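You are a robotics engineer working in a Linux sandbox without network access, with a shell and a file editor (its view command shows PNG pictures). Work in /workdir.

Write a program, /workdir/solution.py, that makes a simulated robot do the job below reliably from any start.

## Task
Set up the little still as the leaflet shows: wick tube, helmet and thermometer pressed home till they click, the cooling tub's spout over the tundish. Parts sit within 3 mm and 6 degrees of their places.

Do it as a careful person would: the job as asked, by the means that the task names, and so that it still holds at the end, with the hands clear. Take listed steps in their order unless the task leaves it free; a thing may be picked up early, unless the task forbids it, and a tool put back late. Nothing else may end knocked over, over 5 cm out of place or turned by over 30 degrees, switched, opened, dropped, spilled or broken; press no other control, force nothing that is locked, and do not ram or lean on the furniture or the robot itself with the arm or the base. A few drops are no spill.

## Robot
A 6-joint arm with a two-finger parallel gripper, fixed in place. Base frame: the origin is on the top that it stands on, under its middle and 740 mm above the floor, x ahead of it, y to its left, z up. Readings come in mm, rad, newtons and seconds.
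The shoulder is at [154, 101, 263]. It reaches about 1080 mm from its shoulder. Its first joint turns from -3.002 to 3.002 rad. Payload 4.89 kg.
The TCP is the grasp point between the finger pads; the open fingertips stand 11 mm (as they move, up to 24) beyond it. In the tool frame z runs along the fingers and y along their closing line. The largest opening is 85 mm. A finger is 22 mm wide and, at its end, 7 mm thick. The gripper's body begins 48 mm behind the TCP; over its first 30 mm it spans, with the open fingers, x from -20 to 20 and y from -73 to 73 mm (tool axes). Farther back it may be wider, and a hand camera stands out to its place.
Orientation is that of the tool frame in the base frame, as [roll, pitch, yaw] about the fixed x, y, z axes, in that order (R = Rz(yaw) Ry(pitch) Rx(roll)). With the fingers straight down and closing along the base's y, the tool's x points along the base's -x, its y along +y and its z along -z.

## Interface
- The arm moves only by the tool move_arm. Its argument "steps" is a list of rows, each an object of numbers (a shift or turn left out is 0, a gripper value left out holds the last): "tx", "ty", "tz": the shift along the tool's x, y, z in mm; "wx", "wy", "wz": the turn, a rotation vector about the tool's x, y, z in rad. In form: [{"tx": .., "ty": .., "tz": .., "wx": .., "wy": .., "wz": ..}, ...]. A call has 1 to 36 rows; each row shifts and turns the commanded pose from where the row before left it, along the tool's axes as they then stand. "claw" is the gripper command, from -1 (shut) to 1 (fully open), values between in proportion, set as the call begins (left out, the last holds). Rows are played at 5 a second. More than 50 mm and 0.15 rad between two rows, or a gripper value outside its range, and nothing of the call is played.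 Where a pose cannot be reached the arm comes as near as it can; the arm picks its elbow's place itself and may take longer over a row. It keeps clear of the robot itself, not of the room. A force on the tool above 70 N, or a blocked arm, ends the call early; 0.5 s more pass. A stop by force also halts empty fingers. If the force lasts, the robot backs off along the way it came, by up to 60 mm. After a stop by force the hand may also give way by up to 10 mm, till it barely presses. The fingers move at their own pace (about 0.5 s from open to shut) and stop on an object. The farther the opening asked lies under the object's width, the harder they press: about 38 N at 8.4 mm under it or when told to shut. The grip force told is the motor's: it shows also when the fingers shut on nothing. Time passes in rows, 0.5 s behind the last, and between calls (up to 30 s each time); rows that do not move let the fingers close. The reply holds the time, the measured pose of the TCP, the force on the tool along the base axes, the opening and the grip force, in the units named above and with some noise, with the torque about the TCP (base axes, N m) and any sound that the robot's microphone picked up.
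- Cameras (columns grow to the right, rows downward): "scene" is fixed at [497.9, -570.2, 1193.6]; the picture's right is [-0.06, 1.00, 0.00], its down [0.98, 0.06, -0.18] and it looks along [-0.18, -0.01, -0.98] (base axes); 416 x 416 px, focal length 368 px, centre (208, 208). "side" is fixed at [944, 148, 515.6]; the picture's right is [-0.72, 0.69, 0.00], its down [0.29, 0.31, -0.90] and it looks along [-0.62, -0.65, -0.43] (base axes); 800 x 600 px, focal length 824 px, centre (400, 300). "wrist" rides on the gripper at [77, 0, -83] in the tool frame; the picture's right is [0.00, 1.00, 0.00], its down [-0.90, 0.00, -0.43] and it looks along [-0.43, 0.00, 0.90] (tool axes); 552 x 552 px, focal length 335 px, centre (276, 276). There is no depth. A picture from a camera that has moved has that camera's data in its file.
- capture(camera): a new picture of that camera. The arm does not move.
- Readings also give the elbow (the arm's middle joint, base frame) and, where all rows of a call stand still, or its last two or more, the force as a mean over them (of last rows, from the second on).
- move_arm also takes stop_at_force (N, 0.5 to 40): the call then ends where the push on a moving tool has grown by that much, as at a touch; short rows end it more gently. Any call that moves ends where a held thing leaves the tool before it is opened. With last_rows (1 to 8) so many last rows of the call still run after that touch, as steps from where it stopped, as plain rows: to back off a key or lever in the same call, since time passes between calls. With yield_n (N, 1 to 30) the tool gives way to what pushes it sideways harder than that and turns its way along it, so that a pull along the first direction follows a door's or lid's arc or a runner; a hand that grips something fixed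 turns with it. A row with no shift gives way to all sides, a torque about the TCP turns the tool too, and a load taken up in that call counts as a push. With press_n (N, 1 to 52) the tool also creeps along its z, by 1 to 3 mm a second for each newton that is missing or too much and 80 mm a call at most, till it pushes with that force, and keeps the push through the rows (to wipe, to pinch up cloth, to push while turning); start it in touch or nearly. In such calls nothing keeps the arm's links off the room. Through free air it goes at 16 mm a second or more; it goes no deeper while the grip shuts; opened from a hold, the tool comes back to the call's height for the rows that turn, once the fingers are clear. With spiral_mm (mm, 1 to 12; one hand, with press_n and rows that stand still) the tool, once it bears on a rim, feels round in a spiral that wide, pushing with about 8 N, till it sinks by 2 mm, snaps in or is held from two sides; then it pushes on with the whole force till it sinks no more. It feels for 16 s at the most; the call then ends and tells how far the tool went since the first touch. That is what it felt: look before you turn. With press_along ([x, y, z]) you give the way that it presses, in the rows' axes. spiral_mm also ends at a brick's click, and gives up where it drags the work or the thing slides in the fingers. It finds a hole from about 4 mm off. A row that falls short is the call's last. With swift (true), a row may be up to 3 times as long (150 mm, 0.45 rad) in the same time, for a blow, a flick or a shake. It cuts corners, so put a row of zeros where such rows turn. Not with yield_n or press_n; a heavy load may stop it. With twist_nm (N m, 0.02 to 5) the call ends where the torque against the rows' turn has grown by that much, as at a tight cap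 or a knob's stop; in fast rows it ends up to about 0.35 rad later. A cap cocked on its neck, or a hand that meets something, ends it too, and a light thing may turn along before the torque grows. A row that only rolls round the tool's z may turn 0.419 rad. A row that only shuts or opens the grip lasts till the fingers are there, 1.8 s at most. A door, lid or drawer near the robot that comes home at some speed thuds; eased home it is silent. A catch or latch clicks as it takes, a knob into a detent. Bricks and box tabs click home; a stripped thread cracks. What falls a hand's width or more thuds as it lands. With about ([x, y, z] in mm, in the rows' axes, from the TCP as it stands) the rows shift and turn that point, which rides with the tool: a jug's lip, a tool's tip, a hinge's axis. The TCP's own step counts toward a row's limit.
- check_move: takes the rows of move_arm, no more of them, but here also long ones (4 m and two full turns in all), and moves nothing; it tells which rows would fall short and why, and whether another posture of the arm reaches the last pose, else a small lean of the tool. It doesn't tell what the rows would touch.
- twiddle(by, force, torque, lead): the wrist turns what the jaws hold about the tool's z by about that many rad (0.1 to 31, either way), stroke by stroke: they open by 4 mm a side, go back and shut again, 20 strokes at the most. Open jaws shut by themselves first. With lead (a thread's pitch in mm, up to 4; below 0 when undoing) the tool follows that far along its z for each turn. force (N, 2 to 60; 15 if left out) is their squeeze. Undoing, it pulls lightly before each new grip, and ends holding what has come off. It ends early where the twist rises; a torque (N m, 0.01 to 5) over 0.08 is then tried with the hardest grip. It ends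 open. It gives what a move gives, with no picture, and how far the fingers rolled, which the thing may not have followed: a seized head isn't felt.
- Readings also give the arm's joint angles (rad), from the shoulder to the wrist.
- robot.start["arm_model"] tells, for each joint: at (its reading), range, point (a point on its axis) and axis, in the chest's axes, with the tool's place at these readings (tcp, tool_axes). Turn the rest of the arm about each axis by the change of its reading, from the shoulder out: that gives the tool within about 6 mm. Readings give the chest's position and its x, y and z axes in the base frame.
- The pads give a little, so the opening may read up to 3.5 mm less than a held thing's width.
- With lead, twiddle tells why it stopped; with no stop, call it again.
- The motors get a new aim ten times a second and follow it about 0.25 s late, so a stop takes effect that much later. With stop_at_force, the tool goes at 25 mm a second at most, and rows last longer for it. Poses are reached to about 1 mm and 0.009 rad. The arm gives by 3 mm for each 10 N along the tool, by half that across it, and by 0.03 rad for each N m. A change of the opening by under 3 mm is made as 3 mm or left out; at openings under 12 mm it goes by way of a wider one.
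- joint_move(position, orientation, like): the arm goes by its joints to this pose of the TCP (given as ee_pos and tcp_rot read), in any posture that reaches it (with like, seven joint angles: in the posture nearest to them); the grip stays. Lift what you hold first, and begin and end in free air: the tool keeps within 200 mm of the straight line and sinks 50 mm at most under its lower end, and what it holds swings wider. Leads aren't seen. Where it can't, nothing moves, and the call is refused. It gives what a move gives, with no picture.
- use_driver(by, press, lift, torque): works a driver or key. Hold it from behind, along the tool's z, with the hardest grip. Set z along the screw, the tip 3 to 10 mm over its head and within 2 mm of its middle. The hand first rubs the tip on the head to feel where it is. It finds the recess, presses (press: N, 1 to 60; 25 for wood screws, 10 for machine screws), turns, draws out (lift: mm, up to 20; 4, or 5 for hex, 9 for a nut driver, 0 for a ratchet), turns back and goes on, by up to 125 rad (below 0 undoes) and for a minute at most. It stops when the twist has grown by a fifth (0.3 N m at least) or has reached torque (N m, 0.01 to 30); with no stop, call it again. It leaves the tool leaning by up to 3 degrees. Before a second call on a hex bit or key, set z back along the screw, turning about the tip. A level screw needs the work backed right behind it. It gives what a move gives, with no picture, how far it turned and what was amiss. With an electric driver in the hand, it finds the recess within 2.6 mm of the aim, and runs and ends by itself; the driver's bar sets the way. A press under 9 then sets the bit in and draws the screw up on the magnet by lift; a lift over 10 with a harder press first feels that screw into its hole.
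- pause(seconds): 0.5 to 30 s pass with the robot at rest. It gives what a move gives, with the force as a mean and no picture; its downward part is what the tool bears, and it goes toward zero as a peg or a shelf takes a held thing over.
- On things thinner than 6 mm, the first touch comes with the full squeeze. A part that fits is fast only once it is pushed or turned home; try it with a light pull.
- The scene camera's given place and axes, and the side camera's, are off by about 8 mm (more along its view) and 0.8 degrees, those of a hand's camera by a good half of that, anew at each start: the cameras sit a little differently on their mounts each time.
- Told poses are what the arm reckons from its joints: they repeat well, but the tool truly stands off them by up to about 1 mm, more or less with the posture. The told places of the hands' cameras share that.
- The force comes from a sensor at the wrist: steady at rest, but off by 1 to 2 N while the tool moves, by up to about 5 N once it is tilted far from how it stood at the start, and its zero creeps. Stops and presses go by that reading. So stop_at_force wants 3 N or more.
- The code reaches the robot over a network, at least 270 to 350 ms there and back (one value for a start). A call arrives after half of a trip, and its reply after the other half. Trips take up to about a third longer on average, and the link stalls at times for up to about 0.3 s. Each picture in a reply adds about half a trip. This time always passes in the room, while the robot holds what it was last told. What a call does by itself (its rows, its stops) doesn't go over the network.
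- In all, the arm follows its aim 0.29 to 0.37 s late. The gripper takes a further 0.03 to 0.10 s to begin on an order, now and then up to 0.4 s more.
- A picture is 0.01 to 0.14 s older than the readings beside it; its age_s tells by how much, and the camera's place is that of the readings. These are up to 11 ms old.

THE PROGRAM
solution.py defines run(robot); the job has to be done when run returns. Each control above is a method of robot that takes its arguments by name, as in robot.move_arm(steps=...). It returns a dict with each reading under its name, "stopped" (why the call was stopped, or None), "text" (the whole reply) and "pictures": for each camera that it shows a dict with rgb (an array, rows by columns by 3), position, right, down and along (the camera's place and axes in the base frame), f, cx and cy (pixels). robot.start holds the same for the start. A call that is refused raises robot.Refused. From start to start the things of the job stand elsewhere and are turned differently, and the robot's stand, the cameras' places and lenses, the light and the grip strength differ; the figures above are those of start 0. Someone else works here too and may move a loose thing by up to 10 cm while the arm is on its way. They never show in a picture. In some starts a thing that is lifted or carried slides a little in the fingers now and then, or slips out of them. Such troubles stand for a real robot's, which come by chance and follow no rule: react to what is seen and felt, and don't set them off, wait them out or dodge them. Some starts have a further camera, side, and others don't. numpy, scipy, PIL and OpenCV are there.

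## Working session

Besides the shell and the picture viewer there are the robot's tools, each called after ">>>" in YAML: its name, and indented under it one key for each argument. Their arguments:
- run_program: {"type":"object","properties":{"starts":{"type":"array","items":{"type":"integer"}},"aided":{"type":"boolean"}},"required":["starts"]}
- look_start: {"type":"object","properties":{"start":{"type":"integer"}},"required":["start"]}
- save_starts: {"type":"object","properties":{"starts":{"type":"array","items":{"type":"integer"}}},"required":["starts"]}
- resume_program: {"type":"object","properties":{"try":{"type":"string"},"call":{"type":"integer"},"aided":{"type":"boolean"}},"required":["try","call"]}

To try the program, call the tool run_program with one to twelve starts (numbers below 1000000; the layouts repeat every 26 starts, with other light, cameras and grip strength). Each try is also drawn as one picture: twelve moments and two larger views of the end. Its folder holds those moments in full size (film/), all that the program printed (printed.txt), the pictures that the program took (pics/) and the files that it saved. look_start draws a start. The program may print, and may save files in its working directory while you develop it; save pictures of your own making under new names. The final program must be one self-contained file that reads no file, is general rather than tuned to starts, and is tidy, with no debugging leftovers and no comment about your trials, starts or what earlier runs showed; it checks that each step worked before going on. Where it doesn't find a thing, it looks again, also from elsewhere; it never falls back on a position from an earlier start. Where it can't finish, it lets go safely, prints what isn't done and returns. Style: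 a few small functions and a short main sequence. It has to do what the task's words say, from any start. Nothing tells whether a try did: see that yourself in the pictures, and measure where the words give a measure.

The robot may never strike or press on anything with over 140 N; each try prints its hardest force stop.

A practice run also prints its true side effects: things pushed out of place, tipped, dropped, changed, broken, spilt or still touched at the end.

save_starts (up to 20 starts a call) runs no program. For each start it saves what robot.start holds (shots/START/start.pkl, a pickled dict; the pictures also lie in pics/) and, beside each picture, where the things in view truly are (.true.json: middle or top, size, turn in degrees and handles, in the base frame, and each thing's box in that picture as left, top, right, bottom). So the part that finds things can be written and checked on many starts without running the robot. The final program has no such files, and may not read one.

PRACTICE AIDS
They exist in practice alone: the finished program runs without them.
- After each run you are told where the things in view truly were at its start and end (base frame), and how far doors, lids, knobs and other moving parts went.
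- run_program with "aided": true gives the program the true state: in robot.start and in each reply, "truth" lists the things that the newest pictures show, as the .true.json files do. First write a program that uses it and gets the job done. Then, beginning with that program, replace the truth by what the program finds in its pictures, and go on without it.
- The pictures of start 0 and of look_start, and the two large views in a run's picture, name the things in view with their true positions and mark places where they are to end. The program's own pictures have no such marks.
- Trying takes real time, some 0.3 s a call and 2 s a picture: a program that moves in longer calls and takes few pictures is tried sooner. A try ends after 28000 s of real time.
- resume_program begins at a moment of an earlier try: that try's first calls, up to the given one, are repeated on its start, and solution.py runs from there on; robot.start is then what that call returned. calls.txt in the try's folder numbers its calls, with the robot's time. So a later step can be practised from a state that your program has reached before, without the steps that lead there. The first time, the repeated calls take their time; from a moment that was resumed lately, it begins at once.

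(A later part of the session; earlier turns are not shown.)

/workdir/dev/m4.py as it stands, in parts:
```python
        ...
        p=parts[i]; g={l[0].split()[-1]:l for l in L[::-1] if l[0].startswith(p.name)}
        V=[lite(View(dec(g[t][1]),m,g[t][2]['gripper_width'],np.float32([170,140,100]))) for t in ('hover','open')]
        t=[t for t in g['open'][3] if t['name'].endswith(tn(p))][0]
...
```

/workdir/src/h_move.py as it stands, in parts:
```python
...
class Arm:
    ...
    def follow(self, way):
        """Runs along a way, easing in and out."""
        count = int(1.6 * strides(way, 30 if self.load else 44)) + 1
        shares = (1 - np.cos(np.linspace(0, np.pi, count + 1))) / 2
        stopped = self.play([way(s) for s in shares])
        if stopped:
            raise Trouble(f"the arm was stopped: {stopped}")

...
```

```bash
cd /workdir; for s in 26 27 41; do echo "#### $s"; grep -v "in hand\|^pick\|^grip" runs/012_start$s/printed.txt | sed 's/\[.stop_at_force.\]//; s/gripper_width/w/; s/stopped: //' | awk '/== wick/,/== trivet/; /== helmet/,/== flask/; /== worm/,0' | cut -c1-210; done
```

```text
#### 26
== wick tube
   # 73  w: 16.0 | stopped in row 8: the force on the tool changed by as much as was asked ["joints allow a turn about the tool's z of", 'stopped in row 8']
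  down [0.3 0.4 1. ] [0.6, 0.1, 0.4] [-0.06, 0.1, 0.0]
   # 74 ['press_n'] w: 16.0 | heard: snap ['mean force', "joints allow a turn about the tool's z of", 'heard']
  pressed [-0.  -0.8 -3.2] [-2.8, 13.8, 47.2]
   # 75 ['press_n'] w: 16.0 | heard: pop ['mean force', "joints allow a turn about the tool's z of", 'heard']
  eased [-0.1 -0.  -2.7] [0.0, -1.3, 2.3]
   # 76 ['claw'] w: 29.6 | heard: snap ['mean force', "joints allow a turn about the tool's z of", 'heard']
  set [ 0.4  0.5 -0.2] [-0.2  0.9  0. ] [ 291.2 -629.1   42.2] [[291.0, -629.0, 52.0], -165.0, 0, [42.0, 61.0]] 134
== trivet
== helmet
   # 213  w: 19.5 | stopped in row 17: the force on the tool changed by as much as was asked ["joints allow a turn about the tool's z of", 'stopped in row 17']
  down [0.2 0.1 0.9] [0.3, -0.2, 0.8] [-0.02, 0.04, -0.01]
   # 214 ['press_n'] w: 19.5 | heard: snap ['mean force', "joints allow a turn about the tool's z of", 'heard']
  pressed [ 0.2 -0.4 -1.8] [-2.5, 10.3, 48.2]
   # 215 ['press_n'] w: 19.5 ['mean force', "joints allow a turn about the tool's z of"]
  eased [ 0.1 -0.4 -1.8] [0.3, 0.7, 2.1]
  set [1.  0.7 0.3] [ 0.5  0.8 -0. ] [ 292.4 -628.7  141.9] [[292.0, -629.0, 177.0], -79.0, 0, [142.0, 212.0]] 80
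== flask
== worm
   # 354  w: 19.1 | stopped in row 35: the force on the tool changed by as much as was asked ["joints allow a turn about the tool's z of", 'stopped in row 35']
  down [ 0.2 -0.3  4.8] [-0.2, 0.3, 0.2] [-0.08, 0.0, -0.01]
  set [-1.  -1.2  1.1] [ 0.8 -0.4  0. ] [ 291.2 -469.7   95. ] [[290.0, -470.0, 138.0], 167.0, 0, [96.0, 180.0]] 86
== swan neck
   # 388  w: 8.8 | stopped in row 5: the force on the tool changed by as much as was asked ["joints allow a turn about the tool's z of", 'stopped in row 5']
  down [ 0.7  0.4 18.1] [-0.1, 0.9, -1.3] [-0.15, 0.0, 0.0]
   # 389 ['press_n', 'spiral_mm'] w: 8.8 | the tool went since the first touch: [-0.4, -0.1, -1.2] ['mean force', "joints allow a turn about the tool's z of", 'the tool went since the first touch']
  spiral [0.1 0.5 0.8]
  set [ 0.8  0.1 -0.4] [-0.7 -0.1  0.2] [ 293.5 -628.   162.6] [[292.0, -549.0, 207.0], 90.0, 0, [162.0, 251.0]] 110
== thermometer
   # 423  w: 27.3 | stopped in row 8: the force on the tool changed by as much as was asked ["joints allow a turn about the tool's z of", 'stopped in row 8']
  down [ 0.5 -0.8  6.8] [-0.1, 0.4, -1.1] [-0.04, 0.0, 0.0]
   # 424 ['press_n'] w: 27.3 | heard: snap ['mean force', "joints allow a turn about the tool's z of", 'heard']
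  pressed [ -1.9  -1.1 -14.6] [-5.4, 7.9, 46.0]
   # 425 ['press_n'] w: 27.3 ['mean force', "joints allow a turn about the tool's z of"]
  eased [ -1.2  -0.6 -14.9] [-2.6, -2.6, 1.9]
  set [-0.6  2.5  0.3] [-9.2 -2.2 -0. ] [ 294.3 -627.9  240.3] [[292.0, -629.0, 252.0], 147.0, 2, [239.0, 265.0]] 97
#### 27
== wick tube
   # 72  w: 15.6 | stopped in row 7: the force on the tool changed by as much as was asked ["joints allow a turn about the tool's z of", 'stopped in row 7']
  down [ 0.6 -0.1  1. ] [-0.3, 0.0, 1.0] [0.01, -0.03, 0.0]
   # 73 ['press_n'] w: 15.6 | heard: snap ['mean force', "joints allow a turn about the tool's z of", 'heard']
  pressed [-0.1  0.  -2.4] [-3.1, 14.0, 46.2]
   # 74 ['press_n'] w: 15.6 ['mean force', "joints allow a turn about the tool's z of"]
  eased [-0.   0.  -2.4] [0.2, 0.5, 3.3]
  set [ 0.1 -0.   0. ] [-0.6 -0.2 -0. ] [ 291.7 -579.2   42.4] [[291.0, -580.0, 52.0], 120.0, 0, [42.0, 61.0]] 106
== trivet
== helmet
   # 209  w: 20.4 | stopped in row 17: the force on the tool changed by as much as was asked ["joints allow a turn about the tool's z of", 'stopped in row 17']
  down [-0.5 -0.7  1.1] [-0.6, -0.3, 1.4] [0.01, -0.12, -0.01]
   # 210 ['press_n'] w: 20.4 | heard: snap ['mean force', "joints allow a turn about the tool's z of", 'heard']
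  pressed [-0.6 -0.8 -1.2] [-2.9, 9.3, 46.4]
   # 211 ['press_n'] w: 20.4 ['mean force', "joints allow a turn about the tool's z of"]
  eased [-0.7 -0.7 -1.2] [-0.6, 0.0, 0.6]
  set [-0.8 -0.4 -0.2] [-0.   0.4 -0. ] [ 290.5 -578.1  142.1] [[289.0, -579.0, 177.0], -45.0, 0, [142.0, 212.0]] 79
== flask
== worm
   # 349  w: 20.4 | stopped in row 36: the force on the tool changed by as much as was asked ["joints allow a turn about the tool's z of", 'stopped in row 36']
  down [-0.3  0.3  0.3] [-0.9, 0.4, 0.4] [-0.05, -0.12, -0.01]
  set [ 0.6 -0.2  0.1] [-0.1  0.8 -0. ] [ 291.6 -418.6   95.7] [[291.0, -418.0, 138.0], 120.0, 0, [96.0, 180.0]] 74
== swan neck
   # 384  w: 8.8 | stopped in row 14: the force on the tool changed by as much as was asked ["joints allow a turn about the tool's z of", 'stopped in row 14']
  down [-0.  -0.2 -2.4] [-0.9, 0.6, 1.6] [-0.05, -0.11, -0.06]
  set [-0.1  0.6 -0.4] [ 0.7 -0.  -0.4] [ 289.6 -578.5  162.4] [[290.0, -499.0, 206.0], 90.0, 0, [162.0, 251.0]] 66
== thermometer
   # 418  w: 27.1 | stopped in row 6: the force on the tool changed by as much as was asked ["joints allow a turn about the tool's z of", 'stopped in row 6']
  down [ 0.  -0.5  9.3] [0.4, 1.5, 2.1] [-0.32, 0.05, 0.13]
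   # 419 ['press_n'] w: 27.1 | heard: snap ['mean force', "joints allow a turn about the tool's z of", 'heard']
  pressed [  1.6  -0.4 -10.5] [-3.5, 6.0, 46.8]
   # 420 ['press_n'] w: 27.1 ['mean force', "joints allow a turn about the tool's z of"]
  eased [  0.4  -0.5 -10.5] [0.2, 0.7, 2.4]
  set [1.3 0.6 0.7] [-1.8  3.3  0. ] [ 289.5 -577.9  240. ] [[289.0, -578.0, 252.0], 154.0, 2, [239.0, 264.0]] 91
#### 41
== wick tube
  down [ 0.1  1.  -6.3] [-0.2, -0.7, 0.0] [0.1, -0.03, 0.02]
   # 76 ['press_n'] w: 16.1 ['mean force', "joints allow a turn about the tool's z of"]
  pressed [  0.4   0.9 -31.3] [-3.0, 15.6, 47.2]
   # 77 ['press_n'] w: 16.1 ['mean force', "joints allow a turn about the tool's z of"]
  eased [  0.4   0.8 -31.2] [-0.2, -0.7, 2.5]
  set [-1.2  1.3 -2.1] [-11.1  -0.4  -0. ] [ 238.4 -630.7   40.7] [[238.0, -630.0, 26.0], -120.0, 0, [16.0, 35.0]] 145
== trivet
== helmet
   # 212  w: 19.2 | stopped in row 17: the force on the tool changed by as much as was asked ["joints allow a turn about the tool's z of", 'stopped in row 17']
  down [-0.5 -0.7  0.5] [-0.4, 1.3, 0.8] [-0.2, -0.14, 0.0]
   # 213 ['press_n'] w: 19.2 | heard: snap ['mean force', "joints allow a turn about the tool's z of", 'heard']
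  pressed [-0.6 -0.2 -1.3] [0.4, 9.4, 47.0]
   # 214 ['press_n'] w: 19.2 ['mean force', "joints allow a turn about the tool's z of"]
  eased [-0.2 -0.4 -1.2] [-0.6, 1.7, 2.4]
  set [ 1.5 -1.3  0.6] [ 0.1 -1.7  0. ] [ 240.7 -632.7  142.2] [[239.0, -632.0, 177.0], -45.0, 0, [142.0, 212.0]] 85
== flask
== worm
   # 354  w: 19.9 | stopped in row 36: the force on the tool changed by as much as was asked ["joints allow a turn about the tool's z of", 'stopped in row 36']
  down [-0.   0.2  0.2] [0.2, 0.0, -0.2] [-0.02, 0.1, 0.03]
  set [-0.5 -1.   0.8] [-0.8  0.6  0. ] [ 240.8 -470.9   95.6] [[240.0, -469.0, 138.0], 15.0, 0, [96.0, 180.0]] 79
== swan neck
   # 390  w: 8.8 | stopped in row 13: the force on the tool changed by as much as was asked ["joints allow a turn about the tool's z of", 'stopped in row 13']
  down [-0.7  0.2  4.5] [0.7, 0.0, -2.3] [0.01, 0.08, 0.02]
  set [-0.9 -0.5 -0.4] [-0.2 -0.  -0. ] [ 242.2 -634.   163.3] [[240.0, -551.0, 206.0], 90.0, 0, [162.0, 251.0]] 71
== thermometer
   # 423  w: 27.6 | stopped in row 7: the force on the tool changed by as much as was asked ["joints allow a turn about the tool's z of", 'stopped in row 7']
  down [ 0.7 -0.3  9.8] [0.9, 0.3, -0.2] [0.04, 0.14, 0.01]
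   # 424 ['press_n'] w: 27.6 ['mean force', "joints allow a turn about the tool's z of"]
  pressed [  0.   -0.6 -13.8] [-0.5, 6.7, 43.7]
   # 425 ['press_n'] w: 26.9 ['mean force', "joints allow a turn about the tool's z of"]
  eased [  0.2   0.2 -13.6] [0.9, -0.3, 2.1]
   # 426 ['claw'] w: 41.3 | heard: thud, thud ['mean force', "joints allow a turn about the tool's z of", 'heard']
   # 427 [] w: 41.3 | heard: thud, thud, thud, thud ["joints allow a turn about the tool's z of", 'heard']
  set [ 0.9 -8.   1.2] [13.1 17.4 -0.3] [ 241.3 -634.5  240.9] [[338.0, -606.0, -707.0], 74.0, 135, [-727.0, -686.0]] 88
```

```bash
cd /workdir && ls -la . src dev && wc -l src/*.py
```

```text
.:
total 104
drwxr-xr-x 12 agent agent  4096 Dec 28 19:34 .
drwxr-xr-x 22 root  root   4096 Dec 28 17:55 ..
drwxr-xr-x  2 agent agent  4096 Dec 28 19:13 __pycache__
drwxr-xr-x  2 agent agent  4096 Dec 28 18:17 data
drwxr-xr-x  2 agent agent  4096 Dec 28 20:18 dev
drwxr-xr-x  2 agent agent  4096 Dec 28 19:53 logs
drwxr-xr-x  2 agent agent  4096 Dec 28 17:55 pics
drwxr-xr-x 30 agent agent  4096 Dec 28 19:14 runs
drwxr-xr-x 42 agent agent  4096 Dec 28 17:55 shots
-rw-r--r--  1 agent agent 46216 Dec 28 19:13 solution.py
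drwxr-xr-x  2 agent agent  4096 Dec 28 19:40 src
drwxr-xr-x  3 agent agent  4096 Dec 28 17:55 start0
drwxr-xr-x  2 agent agent  4096 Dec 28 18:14 view

dev:
total 22580
drwxr-xr-x  2 agent agent     4096 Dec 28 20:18 .
drwxr-xr-x 12 agent agent     4096 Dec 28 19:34 ..
-rw-r--r--  1 agent agent      736 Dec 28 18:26 b12.pkl
-rw-r--r--  1 agent agent     1305 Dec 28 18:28 b12b.pkl
-rw-r--r--  1 agent agent      875 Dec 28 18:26 b2.py
-rw-r--r--  1 agent agent     1027 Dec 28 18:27 b3.py
-rw-r--r--  1 agent agent      947 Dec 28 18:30 b4.py
-rw-r--r--  1 agent agent      948 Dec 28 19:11 b5.py
-rw-r--r--  1 agent agent     1414 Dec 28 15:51 base0.py
-rw-r--r--  1 agent agent     5873 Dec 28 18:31 board.pkl
-rwxr-xr-x  1 agent agent      261 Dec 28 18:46 build.sh
-rw-r--r--  1 agent agent     4500 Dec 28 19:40 bundle.py
-rw-r--r--  1 agent agent     4658 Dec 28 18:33 cal.pkl
-rw-r--r--  1 agent agent  9919596 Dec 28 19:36 col.pkl
-rw-r--r--  1 agent agent     2089 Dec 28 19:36 col1.py
-rw-r--r--  1 agent agent      908 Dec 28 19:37 col2.py
-rw-r--r--  1 agent agent      629 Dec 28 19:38 col3.py
-rw-r--r--  1 agent agent      625 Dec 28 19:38 col4.py
-rw-r--r--  1 agent agent     2919 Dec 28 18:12 collect.py
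-rw-r--r--  1 agent agent     5782 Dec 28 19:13 exp1.py
-rw-r--r--  1 agent agent     1882 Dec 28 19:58 f1.py
-rw-r--r--  1 agent agent      684 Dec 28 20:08 f2.py
-rw-r--r--  1 agent agent     1036 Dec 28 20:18 f3.py
-rw-r--r--  1 agent agent     1474 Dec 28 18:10 geo1.py
-rw-r--r--  1 agent agent 12973065 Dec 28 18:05 geo12.pkl
-rw-r--r--  1 agent agent     1386 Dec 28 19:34 h1.py
-rw-r--r--  1 agent agent      855 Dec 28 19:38 lay.py
-rw-r--r--  1 agent agent     1479 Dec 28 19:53 lib.py
-rw-r--r--  1 agent agent      805 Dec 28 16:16 m.py
-rw-r--r--  1 agent agent     1214 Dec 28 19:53 m1.py
-rw-r--r--  1 agent agent     1402 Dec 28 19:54 m2.py
-rw-r--r--  1 agent agent     1277 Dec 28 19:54 m3.py
-rw-r--r--  1 agent agent     3602 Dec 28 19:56 m4.py
-rw-r--r--  1 agent agent      755 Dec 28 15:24 mont.py
-rw-r--r--  1 agent agent     1304 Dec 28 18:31 p1.py
-rw-r--r--  1 agent agent     1878 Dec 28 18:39 plan1.py
-rw-r--r--  1 agent agent    32662 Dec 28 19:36 poses.pkl
-rw-r--r--  1 agent agent      518 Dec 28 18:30 r1.py
-rw-r--r--  1 agent agent      778 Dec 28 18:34 r2.py
-rw-r--r--  1 agent agent      706 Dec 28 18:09 rect.py
-rw-r--r--  1 agent agent      549 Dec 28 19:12 s1.py
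-rw-r--r--  1 agent agent      873 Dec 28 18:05 show1.py
-rw-r--r--  1 agent agent      815 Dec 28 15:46 tab.py
-rw-r--r--  1 agent agent     1805 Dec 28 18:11 tri.py
-rw-r--r--  1 agent agent      215 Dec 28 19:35 v1.py
-rw-r--r--  1 agent agent      351 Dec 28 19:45 w1.py

src:
total 76
drwxr-xr-x  2 agent agent  4096 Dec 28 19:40 .
drwxr-xr-x 12 agent agent  4096 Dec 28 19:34 ..
-rw-r--r--  1 agent agent  2242 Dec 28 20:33 a_head.py
-rw-r--r--  1 agent agent  7614 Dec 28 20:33 b_model.py
-rw-r--r--  1 agent agent  7821 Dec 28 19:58 c_parts.py
-rw-r--r--  1 agent agent 11515 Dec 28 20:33 d_view.py
-rw-r--r--  1 agent agent  9848 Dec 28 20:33 e_find.py
-rw-r--r--  1 agent agent  5161 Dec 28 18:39 f_arm.py
-rw-r--r--  1 agent agent  6784 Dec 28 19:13 g_plan.py
-rw-r--r--  1 agent agent  4459 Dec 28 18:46 h_move.py
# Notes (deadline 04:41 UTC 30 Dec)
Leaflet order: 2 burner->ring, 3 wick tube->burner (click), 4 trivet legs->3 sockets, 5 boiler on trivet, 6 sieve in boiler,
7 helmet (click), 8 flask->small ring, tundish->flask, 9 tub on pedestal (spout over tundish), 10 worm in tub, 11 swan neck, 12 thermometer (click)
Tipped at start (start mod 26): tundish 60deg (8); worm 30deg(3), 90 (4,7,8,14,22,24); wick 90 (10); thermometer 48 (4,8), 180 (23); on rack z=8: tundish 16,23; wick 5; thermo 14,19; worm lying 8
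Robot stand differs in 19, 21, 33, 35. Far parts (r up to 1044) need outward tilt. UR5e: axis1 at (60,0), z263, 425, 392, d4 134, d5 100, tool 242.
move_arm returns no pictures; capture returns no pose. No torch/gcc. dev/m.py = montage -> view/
claw is a call argument. Commanded pose persists between calls (after force stop it lies where the tool got). Fingertip beyond TCP: w85:11, 70:16.3, 50:21, 30:23.9, 0:23.9. Table z=0.
Files >40MB get lost on restarts; run pics may vanish too. Truth 'centre' is bbox centre (tub body = centre+17*(-sin yaw,cos yaw); spout along local -y).
Grip widths: burner 44, boiler neck 56, sieve knob 11.7, helmet collar 20, flask 36, tundish 30, worm collar 20.5, thermo 27.5, trivet ring radial 12.8, pipe 8.8
   91 src/a_head.py
  139 src/b_model.py
  160 src/c_parts.py
  235 src/d_view.py
  183 src/e_find.py
  106 src/f_arm.py
  156 src/g_plan.py
  100 src/h_move.py
 1170 total
```

```bash
cd /workdir && cat src/a_head.py src/b_model.py src/c_parts.py
```

```text
"""Sets up the little still in the leaflet's order.

Every part has a surface model. The wrist camera, calibrated on the base board, fits these
models to edges and colours; grasps and paths are chosen clear of everything that was found.
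Lengths are in mm, angles in rad, and poses are 4 x 4 matrices in the robot's base frame.
"""
import copy
import itertools
from dataclasses import dataclass
from functools import lru_cache

import cv2
import numpy as np
from scipy import ndimage
from scipy.optimize import linear_sum_assignment
from scipy.spatial import ConvexHull
from scipy.spatial.transform import Rotation

UP = np.array([0.0, 0.0, 1.0])


class Trouble(Exception):
    """A step did not work out."""


# ---------------------------------------------------------------- poses

def frame(at=(0, 0, 0), turn=(0, 0, 0)):
    """The pose at a point, turned by a rotation vector."""
    pose = np.eye(4)
    pose[:3, :3] = cv2.Rodrigues(np.array(turn, float))[0]
    pose[:3, 3] = at
    return pose


def spin(angle):
    return frame(turn=(0, 0, angle))


def pitch(angle):
    return frame(turn=(0, angle, 0))


def raised(pose, height):
    return frame((0, 0, height)) @ pose


def backed(tool, distance):
    return tool @ frame((0, 0, -distance))


def apply(pose, points):
    return np.asarray(points) @ pose[:3, :3].T + pose[:3, 3]


def inverse(pose):
    return np.linalg.inv(pose)


def unit(vectors):
    return vectors / (np.linalg.norm(vectors, axis=-1, keepdims=True) + 1e-12)


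def turn_between(a, b):
    """The rotation vector from pose a to pose b, in a's axes."""
    return cv2.Rodrigues(a[:3, :3].T @ b[:3, :3])[0].ravel()


def apart(a, b):
    """The distance and the angle between two poses."""
    return np.linalg.norm(a[:3, 3] - b[:3, 3]), np.linalg.norm(turn_between(a, b))


def tilt_of(pose):
    return np.arccos(np.clip(pose[2, 2], -1, 1))


def heading(vector):
    return np.arctan2(vector[1], vector[0])


def wrap(angle, period=2 * np.pi):
    return (angle + period / 2) % period - period / 2


def spread(weights, count):
    """Indices of `count` samples, evenly spread by weight."""
    total = np.cumsum(weights)
    return np.searchsorted(total, (np.arange(count) + 0.5) / count * total[-1])


# ---------------------------------------------------------------- surface models

WOOD, BROWN, COPPER, BRASS, PALE, GREEN, BLUE, DARK = range(8)


def resample(path, step):
    """Points along a polyline, its corners kept, and the leg that each gap belongs to."""
    path = np.array(path, float)
    counts = np.ceil(np.linalg.norm(np.diff(path, axis=0), axis=1) / step).astype(int)
    points = [np.linspace(a, b, n, endpoint=False) for a, b, n in zip(path, path[1:], counts)]
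    return np.vstack(points + [path[-1:]]), np.repeat(np.arange(len(counts)), counts)


def lathe(profile, paint, at=(0, 0, 0), step=0.8):
    """A (radius, height) profile turned round z; `paint` is one colour, or one for each leg."""
    points, legs = resample(profile, step)
    angle = np.linspace(0, 2 * np.pi, max(24, int(2 * np.pi * points[:, 0].max() / step)) + 1)
    radius, height = points[:, :1], points[:, 1:]
    grid = np.dstack([radius * np.cos(angle), radius * np.sin(angle), height + 0 * angle])
    return grid + at, np.broadcast_to(paint, len(profile) - 1)[legs]


def tube(path, radius, paint, across=(0, 1, 0)):
    """A round tube along a path that never runs in the direction `across`."""
    points, _ = resample(path, 0.8)
    along = unit(np.gradient(points, axis=0))
    u = unit(np.cross(along, across))
    angle = np.linspace(0, 2 * np.pi, 25)[:, None]
    ring = u[:, None] * np.cos(angle) + np.cross(along, u)[:, None] * np.sin(angle)
    return points[:, None] + radius * ring, np.full(len(points) - 1, paint)


def slab(length, width, height, paint, pose=np.eye(4), bevel=0.1, step=2.0):
    """A box that stands on the xy plane of `pose`."""
    half = np.array([length, width]) / 2
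    outline, _ = resample(np.array([(1, 1), (-1, 1), (-1, -1), (1, -1), (1, 1)]) * half, step)
    middle = half.min() - 0.1
    rows, _ = resample([(middle, 0), (0, 0), (0, height - bevel), (bevel, height), (middle, height)], step)
    grid = np.array([np.c_[outline * (1 - inset / half), np.full(len(outline), z)] for inset, z in rows])
    return apply(pose, grid), np.full(len(rows) - 1, paint)


def facets(grid, paint):
    """The faces of a closed grid, and its edges with the normals on either side."""
    cross = np.cross(grid[:-1, 1:] - grid[1:, :-1], grid[1:, 1:] - grid[:-1, :-1])
    normal = unit(cross)
    paint = np.broadcast_to(paint[:, None], normal.shape[:2])
    centre = (grid[:-1, 1:] + grid[1:, :-1] + grid[1:, 1:] + grid[:-1, :-1]) / 4
    faces = np.dstack([centre, normal, np.linalg.norm(cross, axis=2) / 2, paint])
    rings = np.dstack([grid[1:-1, :-1], grid[1:-1, 1:], normal[:-1], normal[1:], paint[:-1] != paint[1:]])
    ribs = np.dstack([grid[:-1, :-1], grid[1:, :-1], normal, np.roll(normal, 1, axis=1), 0 * paint])
    return faces.reshape(-1, 8), np.vstack([rings.reshape(-1, 13), ribs.reshape(-1, 13)])


class Shape:
    """A rigid surface: tells its distance, its outline and colours as seen from a point, and what it hides."""

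    def __init__(self, *pieces):
        faces, edges = (np.vstack(group) for group in zip(*(facets(*piece) for piece in pieces)))
        self.read_faces(faces)
        self.read_edges(edges)
        self.lugs = self.portion(lambda points: self.distance(apply(spin(2.6), points)) > 1.5)
        self.round = not len(self.lugs.faces)

    def read_faces(self, faces):
        points = faces[:, :3]
        self.middle, self.half = (points.max(0) + points.min(0)) / 2, np.ptp(points, axis=0) / 2
        self.reach = np.linalg.norm(points - self.middle, axis=1).max()
        self.hull = points[ConvexHull(points).vertices]
        self.spacing = 2 + self.reach / 30
        spaced = np.unique((points // self.spacing) @ (1e6, 1e3, 1), return_index=True)[1]
        self.cloud, self.cloud_paints = points[spaced], faces[spaced, 7].astype(int)
        shuffled = faces[np.random.default_rng(0).permutation(len(faces))]
        paints = shuffled[:, 7].astype(int)
        self.faces = shuffled[spread(shuffled[:, 6] / np.sqrt(np.bincount(paints, shuffled[:, 6])[paints]), 400)]
        self.grain = max(1.0, self.reach / 75)
        self.low = points.min(0) - 8 * self.grain
        cells = np.rint((points - self.low) / self.grain).astype(int)
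        self.solid = np.zeros(cells.max(0) + 9, bool)
        self.solid[tuple(cells.T)] = True
        self.field = ndimage.distance_transform_edt(~self.solid, self.grain).astype(np.float32)

    def read_edges(self, edges):
        bend = np.sum(edges[:, 6:9] * edges[:, 9:12], axis=1)
        keep = (bend < 1 - 1e-6) | (edges[:, 12] > 0)
        edges, bend = edges[keep], bend[keep]
        self.at = (edges[:, :3] + edges[:, 3:6]) / 2
        self.run = edges[:, 3:6] - edges[:, :3]
        self.sides = np.stack([edges[:, 6:9], edges[:, 9:12]])
        self.planes = np.sum(self.sides * self.at, axis=2)
        self.crease = (bend < 0.85) | (edges[:, 12] > 0)

    def portion(self, wanted):
        """The same solid, with only the outline and the faces at the wanted points."""
        part, keep = copy.copy(self), wanted(self.at)
        part.at, part.run, part.crease = self.at[keep], self.run[keep], self.crease[keep]
        part.sides, part.planes = self.sides[:, keep], self.planes[:, keep]
        part.faces = self.faces[wanted(self.faces[:, :3])]
        return part

    def distance(self, points):
        """How far points lie from the surface. This and the next methods work in the shape's own frame."""
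        cells = (points - self.low) / self.grain
        inside = np.clip(cells, 0, np.subtract(self.solid.shape, 1))
        beyond = np.linalg.norm(cells - inside, axis=1) * self.grain
        return np.hypot(ndimage.map_coordinates(self.field, inside.T, order=1), beyond)

    def hides(self, points, eye):
        """Which points lie behind the surface."""
        rays = eye - points + 1e-6
        walls = (self.middle + np.outer((-1, 1), self.half + self.grain)[:, None] - points) / rays
        first, last = walls.min(axis=0).max(axis=1, initial=0), walls.max(axis=0).min(axis=1, initial=1)
        hidden = first < last
        if hidden.any():
            starts = (points + first[:, None] * rays - self.low)[hidden] / self.grain + 0.5
            runs = ((last - first)[:, None] * rays)[hidden] / self.grain
            shares = np.linspace(0, 1, int(np.abs(runs).max() / 0.6) + 2, dtype=np.float32)[1:, None, None]
            cells = (starts.T.astype(np.float32) + shares * runs.T.astype(np.float32)).astype(np.int32)
            hidden[hidden] = self.solid[cells[:, 0], cells[:, 1], cells[:, 2]].any(axis=0)
        return hidden

    def outline(self, eye, count):
        """Points and directions along the rims and limbs that show."""
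        front = self.sides @ eye > self.planes
        drawn = np.flatnonzero((front[0] != front[1]) | (self.crease & front[0]))
        drawn = drawn[spread(np.linalg.norm(self.run[drawn], axis=1), count)] if len(drawn) else drawn
        lifted = self.at[drawn] + 1.5 * self.grain * unit(self.sides[0, drawn] + self.sides[1, drawn])
        drawn = drawn[~self.hides(lifted, eye)]
        return self.at[drawn], unit(self.run[drawn])

    def patches(self, eye, up, count):
        """Points and paints on the faces that show, but for pale walls: they mirror the table."""
        faces = self.faces[:count]
        facing = np.sum(faces[:, 3:6] * unit(eye - faces[:, :3]), axis=1)
        faces = faces[(facing > 0.3) & ((faces[:, 7] != PALE) | (faces[:, 3:6] @ up > 0.3))]
        faces = faces[~self.hides(faces[:, :3] + 1.5 * self.grain * faces[:, 3:6], eye)]
        return faces[:, :3], faces[:, 7].astype(int)


# ---------------------------------------------------------------- the still's parts

ROUND = 24
BURNER_RING, PEDESTAL, FLASK_RING = (-72.5, 12.8, 0), (87.5, 12.8, 0), (87.5, -47.2, 0)


def ring(inner, outer, low, high, paint, at=(0, 0, 0), chamfer=1.0):
    profile = [(outer, low), (outer, high), (inner + chamfer, high), (inner, high - chamfer), (inner, low)]
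    return lathe(profile, paint, at)


def threefold(radius):
    return [(radius * np.cos(a), radius * np.sin(a), 0) for a in np.radians((90, 210, 330))]


def board_shape():
    screws = [lathe([(4.1, 16), (4.1, 17.7), (0, 17.7)], PALE, (x, y, 0)) for x in (-125.6, 125.6) for y in (-65.5, 65.5)]
    sockets = [ring(3.8, 7.9, 16, 25, BRASS, np.add(at, BURNER_RING)) for at in threefold(46)]
    pedestal = lathe([(20.8, 16), (12.7, 28), (12.7, 88.4), (33.6, 88.4), (33.6, 99), (31.1, 99), (29.6, 97.5),
                      (29.6, 92.3), (0, 92.3)], [BROWN] * 2 + [BRASS] * 6, PEDESTAL)
    return Shape(slab(274.5, 153.6, 16.2, BROWN, bevel=1.2), pedestal, *screws, *sockets,
                 ring(23.1, 27, 16, 22, BRASS, BURNER_RING), ring(19.4, 23.1, 16, 22, BRASS, FLASK_RING))


def rack_shape():
    sockets = [ring(outer - 4.5, outer, 8, top, WOOD, (x, -59.8, 0))
               for x, outer, top in ((-4, 7.2, 19), (51, 8.9, 13), (101, 8.4, 19), (169, 8.2, 18.5))]
    return Shape(slab(219, 105, 8, WOOD, frame((86, -32, 0)), 0.5, 1.5), *sockets,
                 ring(5, 9.7, 8, 58, WOOD), ring(5, 9.7, 8, 27.5, WOOD, (160, 0, 0)))


def leaflet_shape():
    sheet = frame((0, -96.5, 0), (1.135, 0, 0)) @ frame((0, 146, -2))
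    return Shape(slab(420, 292, 2, PALE, sheet, step=3), slab(420, 193, 2, PALE, step=3))


def stand_shape():
    """The robot's own plate, foot and mast."""
    return Shape(slab(290, 456, 100, DARK, frame((12, 0, 0)), step=5),
                 lathe([(85, 100), (85, 340), (0, 340)], DARK, (60, 0, 0), step=5),
                 lathe([(45, 100), (45, 800), (0, 800)], DARK, (-85, -180, 0), step=5))


def wall_shape():
    return Shape(slab(2000, 20, 700, PALE, step=12))


def burner_shape():
    return Shape(lathe([(0, 0), (21, 0), (22, 1), (22, 20), (9.6, 26.5), (9.6, 31), (5.5, 31), (4.5, 29.6),
                        (4.5, 24), (0, 24)], PALE))


def wick_shape():
    return Shape(lathe([(0, 0), (3, 0), (4, 1), (4, 5.4), (8, 5.4), (8, 14.8), (2.8, 14.8), (2.8, 19), (0, 19)],
                       [BRASS] * 6 + [PALE] * 2, step=0.5))


def trivet_shape():
    legs = [lathe([(0, 0), (2, 0), (3, 1), (3, 62)], DARK, at) for at in threefold(46)]
    return Shape(lathe([(37, 62), (50, 62), (50, 70), (39, 70), (37, 68), (37, 62)], DARK), *legs)


def boiler_shape():
    return Shape(lathe([(0, 0), (34, 0), (36, 2), (36, 6), (45.5, 6), (49, 16), (49, 24.4), (49.6, 25), (49, 25.6),
                        (48.5, 36), (42, 48), (28, 57), (28, 72), (24.5, 72), (23, 70.5), (23, 54), (20, 54),
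                        (20, 40), (0, 20)], COPPER))


def sieve_shape():
    return Shape(lathe([(0, 0), (22, 0), (22, 3), (2.9, 3), (2.9, 20.4), (6, 20.4), (6, 31), (0, 31)], PALE))


def helmet_shape():
    return Shape(lathe([(0, 0), (21, 0), (22.4, 1.5), (22.4, 8), (25, 8), (28.5, 16), (29.6, 24), (27.5, 34),
                        (21.8, 44.2), (10.1, 52.5), (10.1, 70), (8, 70), (5, 66.8), (5, 52), (0, 52)],
                       [COPPER] * 9 + [BRASS] * 5))


def flask_shape():
    return Shape(lathe([(0, 0), (17.8, 0), (18, 1.5), (18, 26), (9, 36.3), (9, 44), (4.8, 44), (4.8, 30), (0, 30)], GREEN))


def tundish_shape():
    return Shape(lathe([(0, 0), (2.7, 0), (3.7, 1.5), (3.7, 12.8), (15.2, 22.6), (15.2, 31.1), (13.3, 31.1),
                        (13.3, 23.5), (1.7, 12.3), (0, 12.3)], [PALE] * 5 + [BLUE] + [PALE] * 3, step=0.6))


def tub_shape():
    body = lathe([(0, 0), (28, 0), (29, 1), (29, 68), (26.9, 68), (26.9, 6), (26.3, 4.3), (25, 3.3), (23, 3), (0, 3)],
                 [PALE] * 4 + [BLUE] * 5)
    spout = tube([(29, 0, 16.2), (54.6, 0, 14.8), (58.4, 0, 13.3), (59.8, 0, 10), (59.8, 0, 5.2)], 3, BRASS)
    return Shape(body, spout, ring(3.5, 8.5, 3, 10.5, BRASS, chamfer=2.4))


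def worm_shape():
    turns = np.linspace(0, 4, 49)
    helix = np.c_[18.1 * np.cos(2 * np.pi * turns), 18.1 * np.sin(2 * np.pi * turns), 13.6 + 9.9 * turns]
    collar = lathe([(0, 58), (3, 58), (3, 63.3), (10.1, 63.3), (10.1, 84), (8, 84), (5, 80.8), (5, 66), (0, 66)],
                   [COPPER] * 2 + [BRASS] * 6)
    return Shape(collar, tube([(0, 0, 10.8), *helix, (0, 0, 58.5)], 2.8, COPPER, UP),
                 lathe([(0, 0), (2, 0), (3, 1), (3, 12), (0, 13)], COPPER))


def pipe_shape():
    head = lathe([(0, 31.5), (3.5, 31.5), (4.3, 32.5), (4.3, 64), (7.5, 64), (7.5, 89), (4, 89), (2.5, 87.3),
                  (2.5, 78), (0, 78)], [COPPER] * 3 + [BRASS] * 6)
    bend = [(6, 0, 70.3), (60, 0, 74.2), (150.8, 0, 54.2), (156.5, 0, 50), (160, 0, 42.3), (160, 0, 0)]
    return Shape(head, tube(bend, 4.35, COPPER))


def thermometer_shape():
    return Shape(lathe([(0, 0), (1.4, 0), (2, 0.8), (2, 11), (14, 14), (14, 24), (0, 24)], PALE, step=0.6))


@dataclass(eq=False)
class Thing:
    """Something on the table; for a part, also how it is held and where it belongs."""
    name: str
    shape: Shape
    grips: list = ()            # (pose whose y is the closing line, width)
    fold: int = ROUND           # in how many turns about its axis it looks the same
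    base: "Thing" = None        # what it is put on
    seat: tuple = (0, 0, 0)     # where its foot belongs, in the base's frame
    entry: float = 0.0          # how deep it sinks into its seat
    facing: float = None        # its turn on the board, where that matters
    clicks: bool = False
    top: float = 0.0            # the height of its flat top, if parts may lie on it
    pose: np.ndarray = None

    @property
    def middle(self):
        return apply(self.pose, self.shape.middle)


def waist(height, width, turns=(0,)):
    """Grips across a part's axis."""
    return [(frame((0, 0, height), (0, 0, turn)), width) for turn in turns]


def still_parts(board):
    """The parts in the leaflet's order."""
    circle = np.radians(np.arange(0, 360, 15))
    on_ring = [(spin(turn) @ frame((0, 42.8, 66)) @ spin(flip), 14.5) for turn in circle[:8] for flip in (0, np.pi)]
    on_bend = [(frame((x, 0, z), (0, 0, flip)) @ frame(turn=(roll, 0, 0)), 8.8)
               for x, z in ((62, 73.7), (45, 73.1)) for flip in (0, np.pi) for roll in circle[::6]]
    burner = Thing("burner", burner_shape(), waist(14, 44), ROUND, board, np.add(BURNER_RING, (0, 0, 16)), 6)
    wick = Thing("wick tube", wick_shape(), waist(9.8, 16), ROUND, burner, (0, 0, 26), 5, clicks=True)
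    trivet = Thing("trivet", trivet_shape(), on_ring, 3, board, np.add(BURNER_RING, (0, 0, 16)), 9, facing=0.0)
    boiler = Thing("boiler", boiler_shape(), waist(66, 56), ROUND, trivet, (0, 0, 64), 6)
    sieve = Thing("sieve", sieve_shape(), waist(26, 12), ROUND, boiler, (0, 0, 54), 18)
    helmet = Thing("helmet", helmet_shape(), waist(62, 20) + waist(24, 59), ROUND, boiler, (0, 0, 62), 23, clicks=True)
    flask = Thing("flask", flask_shape(), waist(19, 36), ROUND, board, np.add(FLASK_RING, (0, 0, 16)), 6)
    tundish = Thing("tundish", tundish_shape(), waist(26, 30), ROUND, flask, (0, 0, 30), 14)
    tub = Thing("tub", tub_shape(), waist(54, 58, circle), 1, board, np.add(PEDESTAL, (0, 0, 92)), 7, facing=-np.pi / 2)
    worm = Thing("worm", worm_shape(), waist(75, 20.4), ROUND, tub, (0, 0, 4), 65)
    pipe = Thing("swan neck", pipe_shape(), on_bend, 1, helmet, (0, 0, 20), 18, facing=0.0)
    thermometer = Thing("thermometer", thermometer_shape(), waist(19, 28), ROUND, pipe, (0, 0, 78), 11, clicks=True)
    return [burner, wick, trivet, boiler, sieve, helmet, flask, tundish, tub, worm, pipe, thermometer]
```

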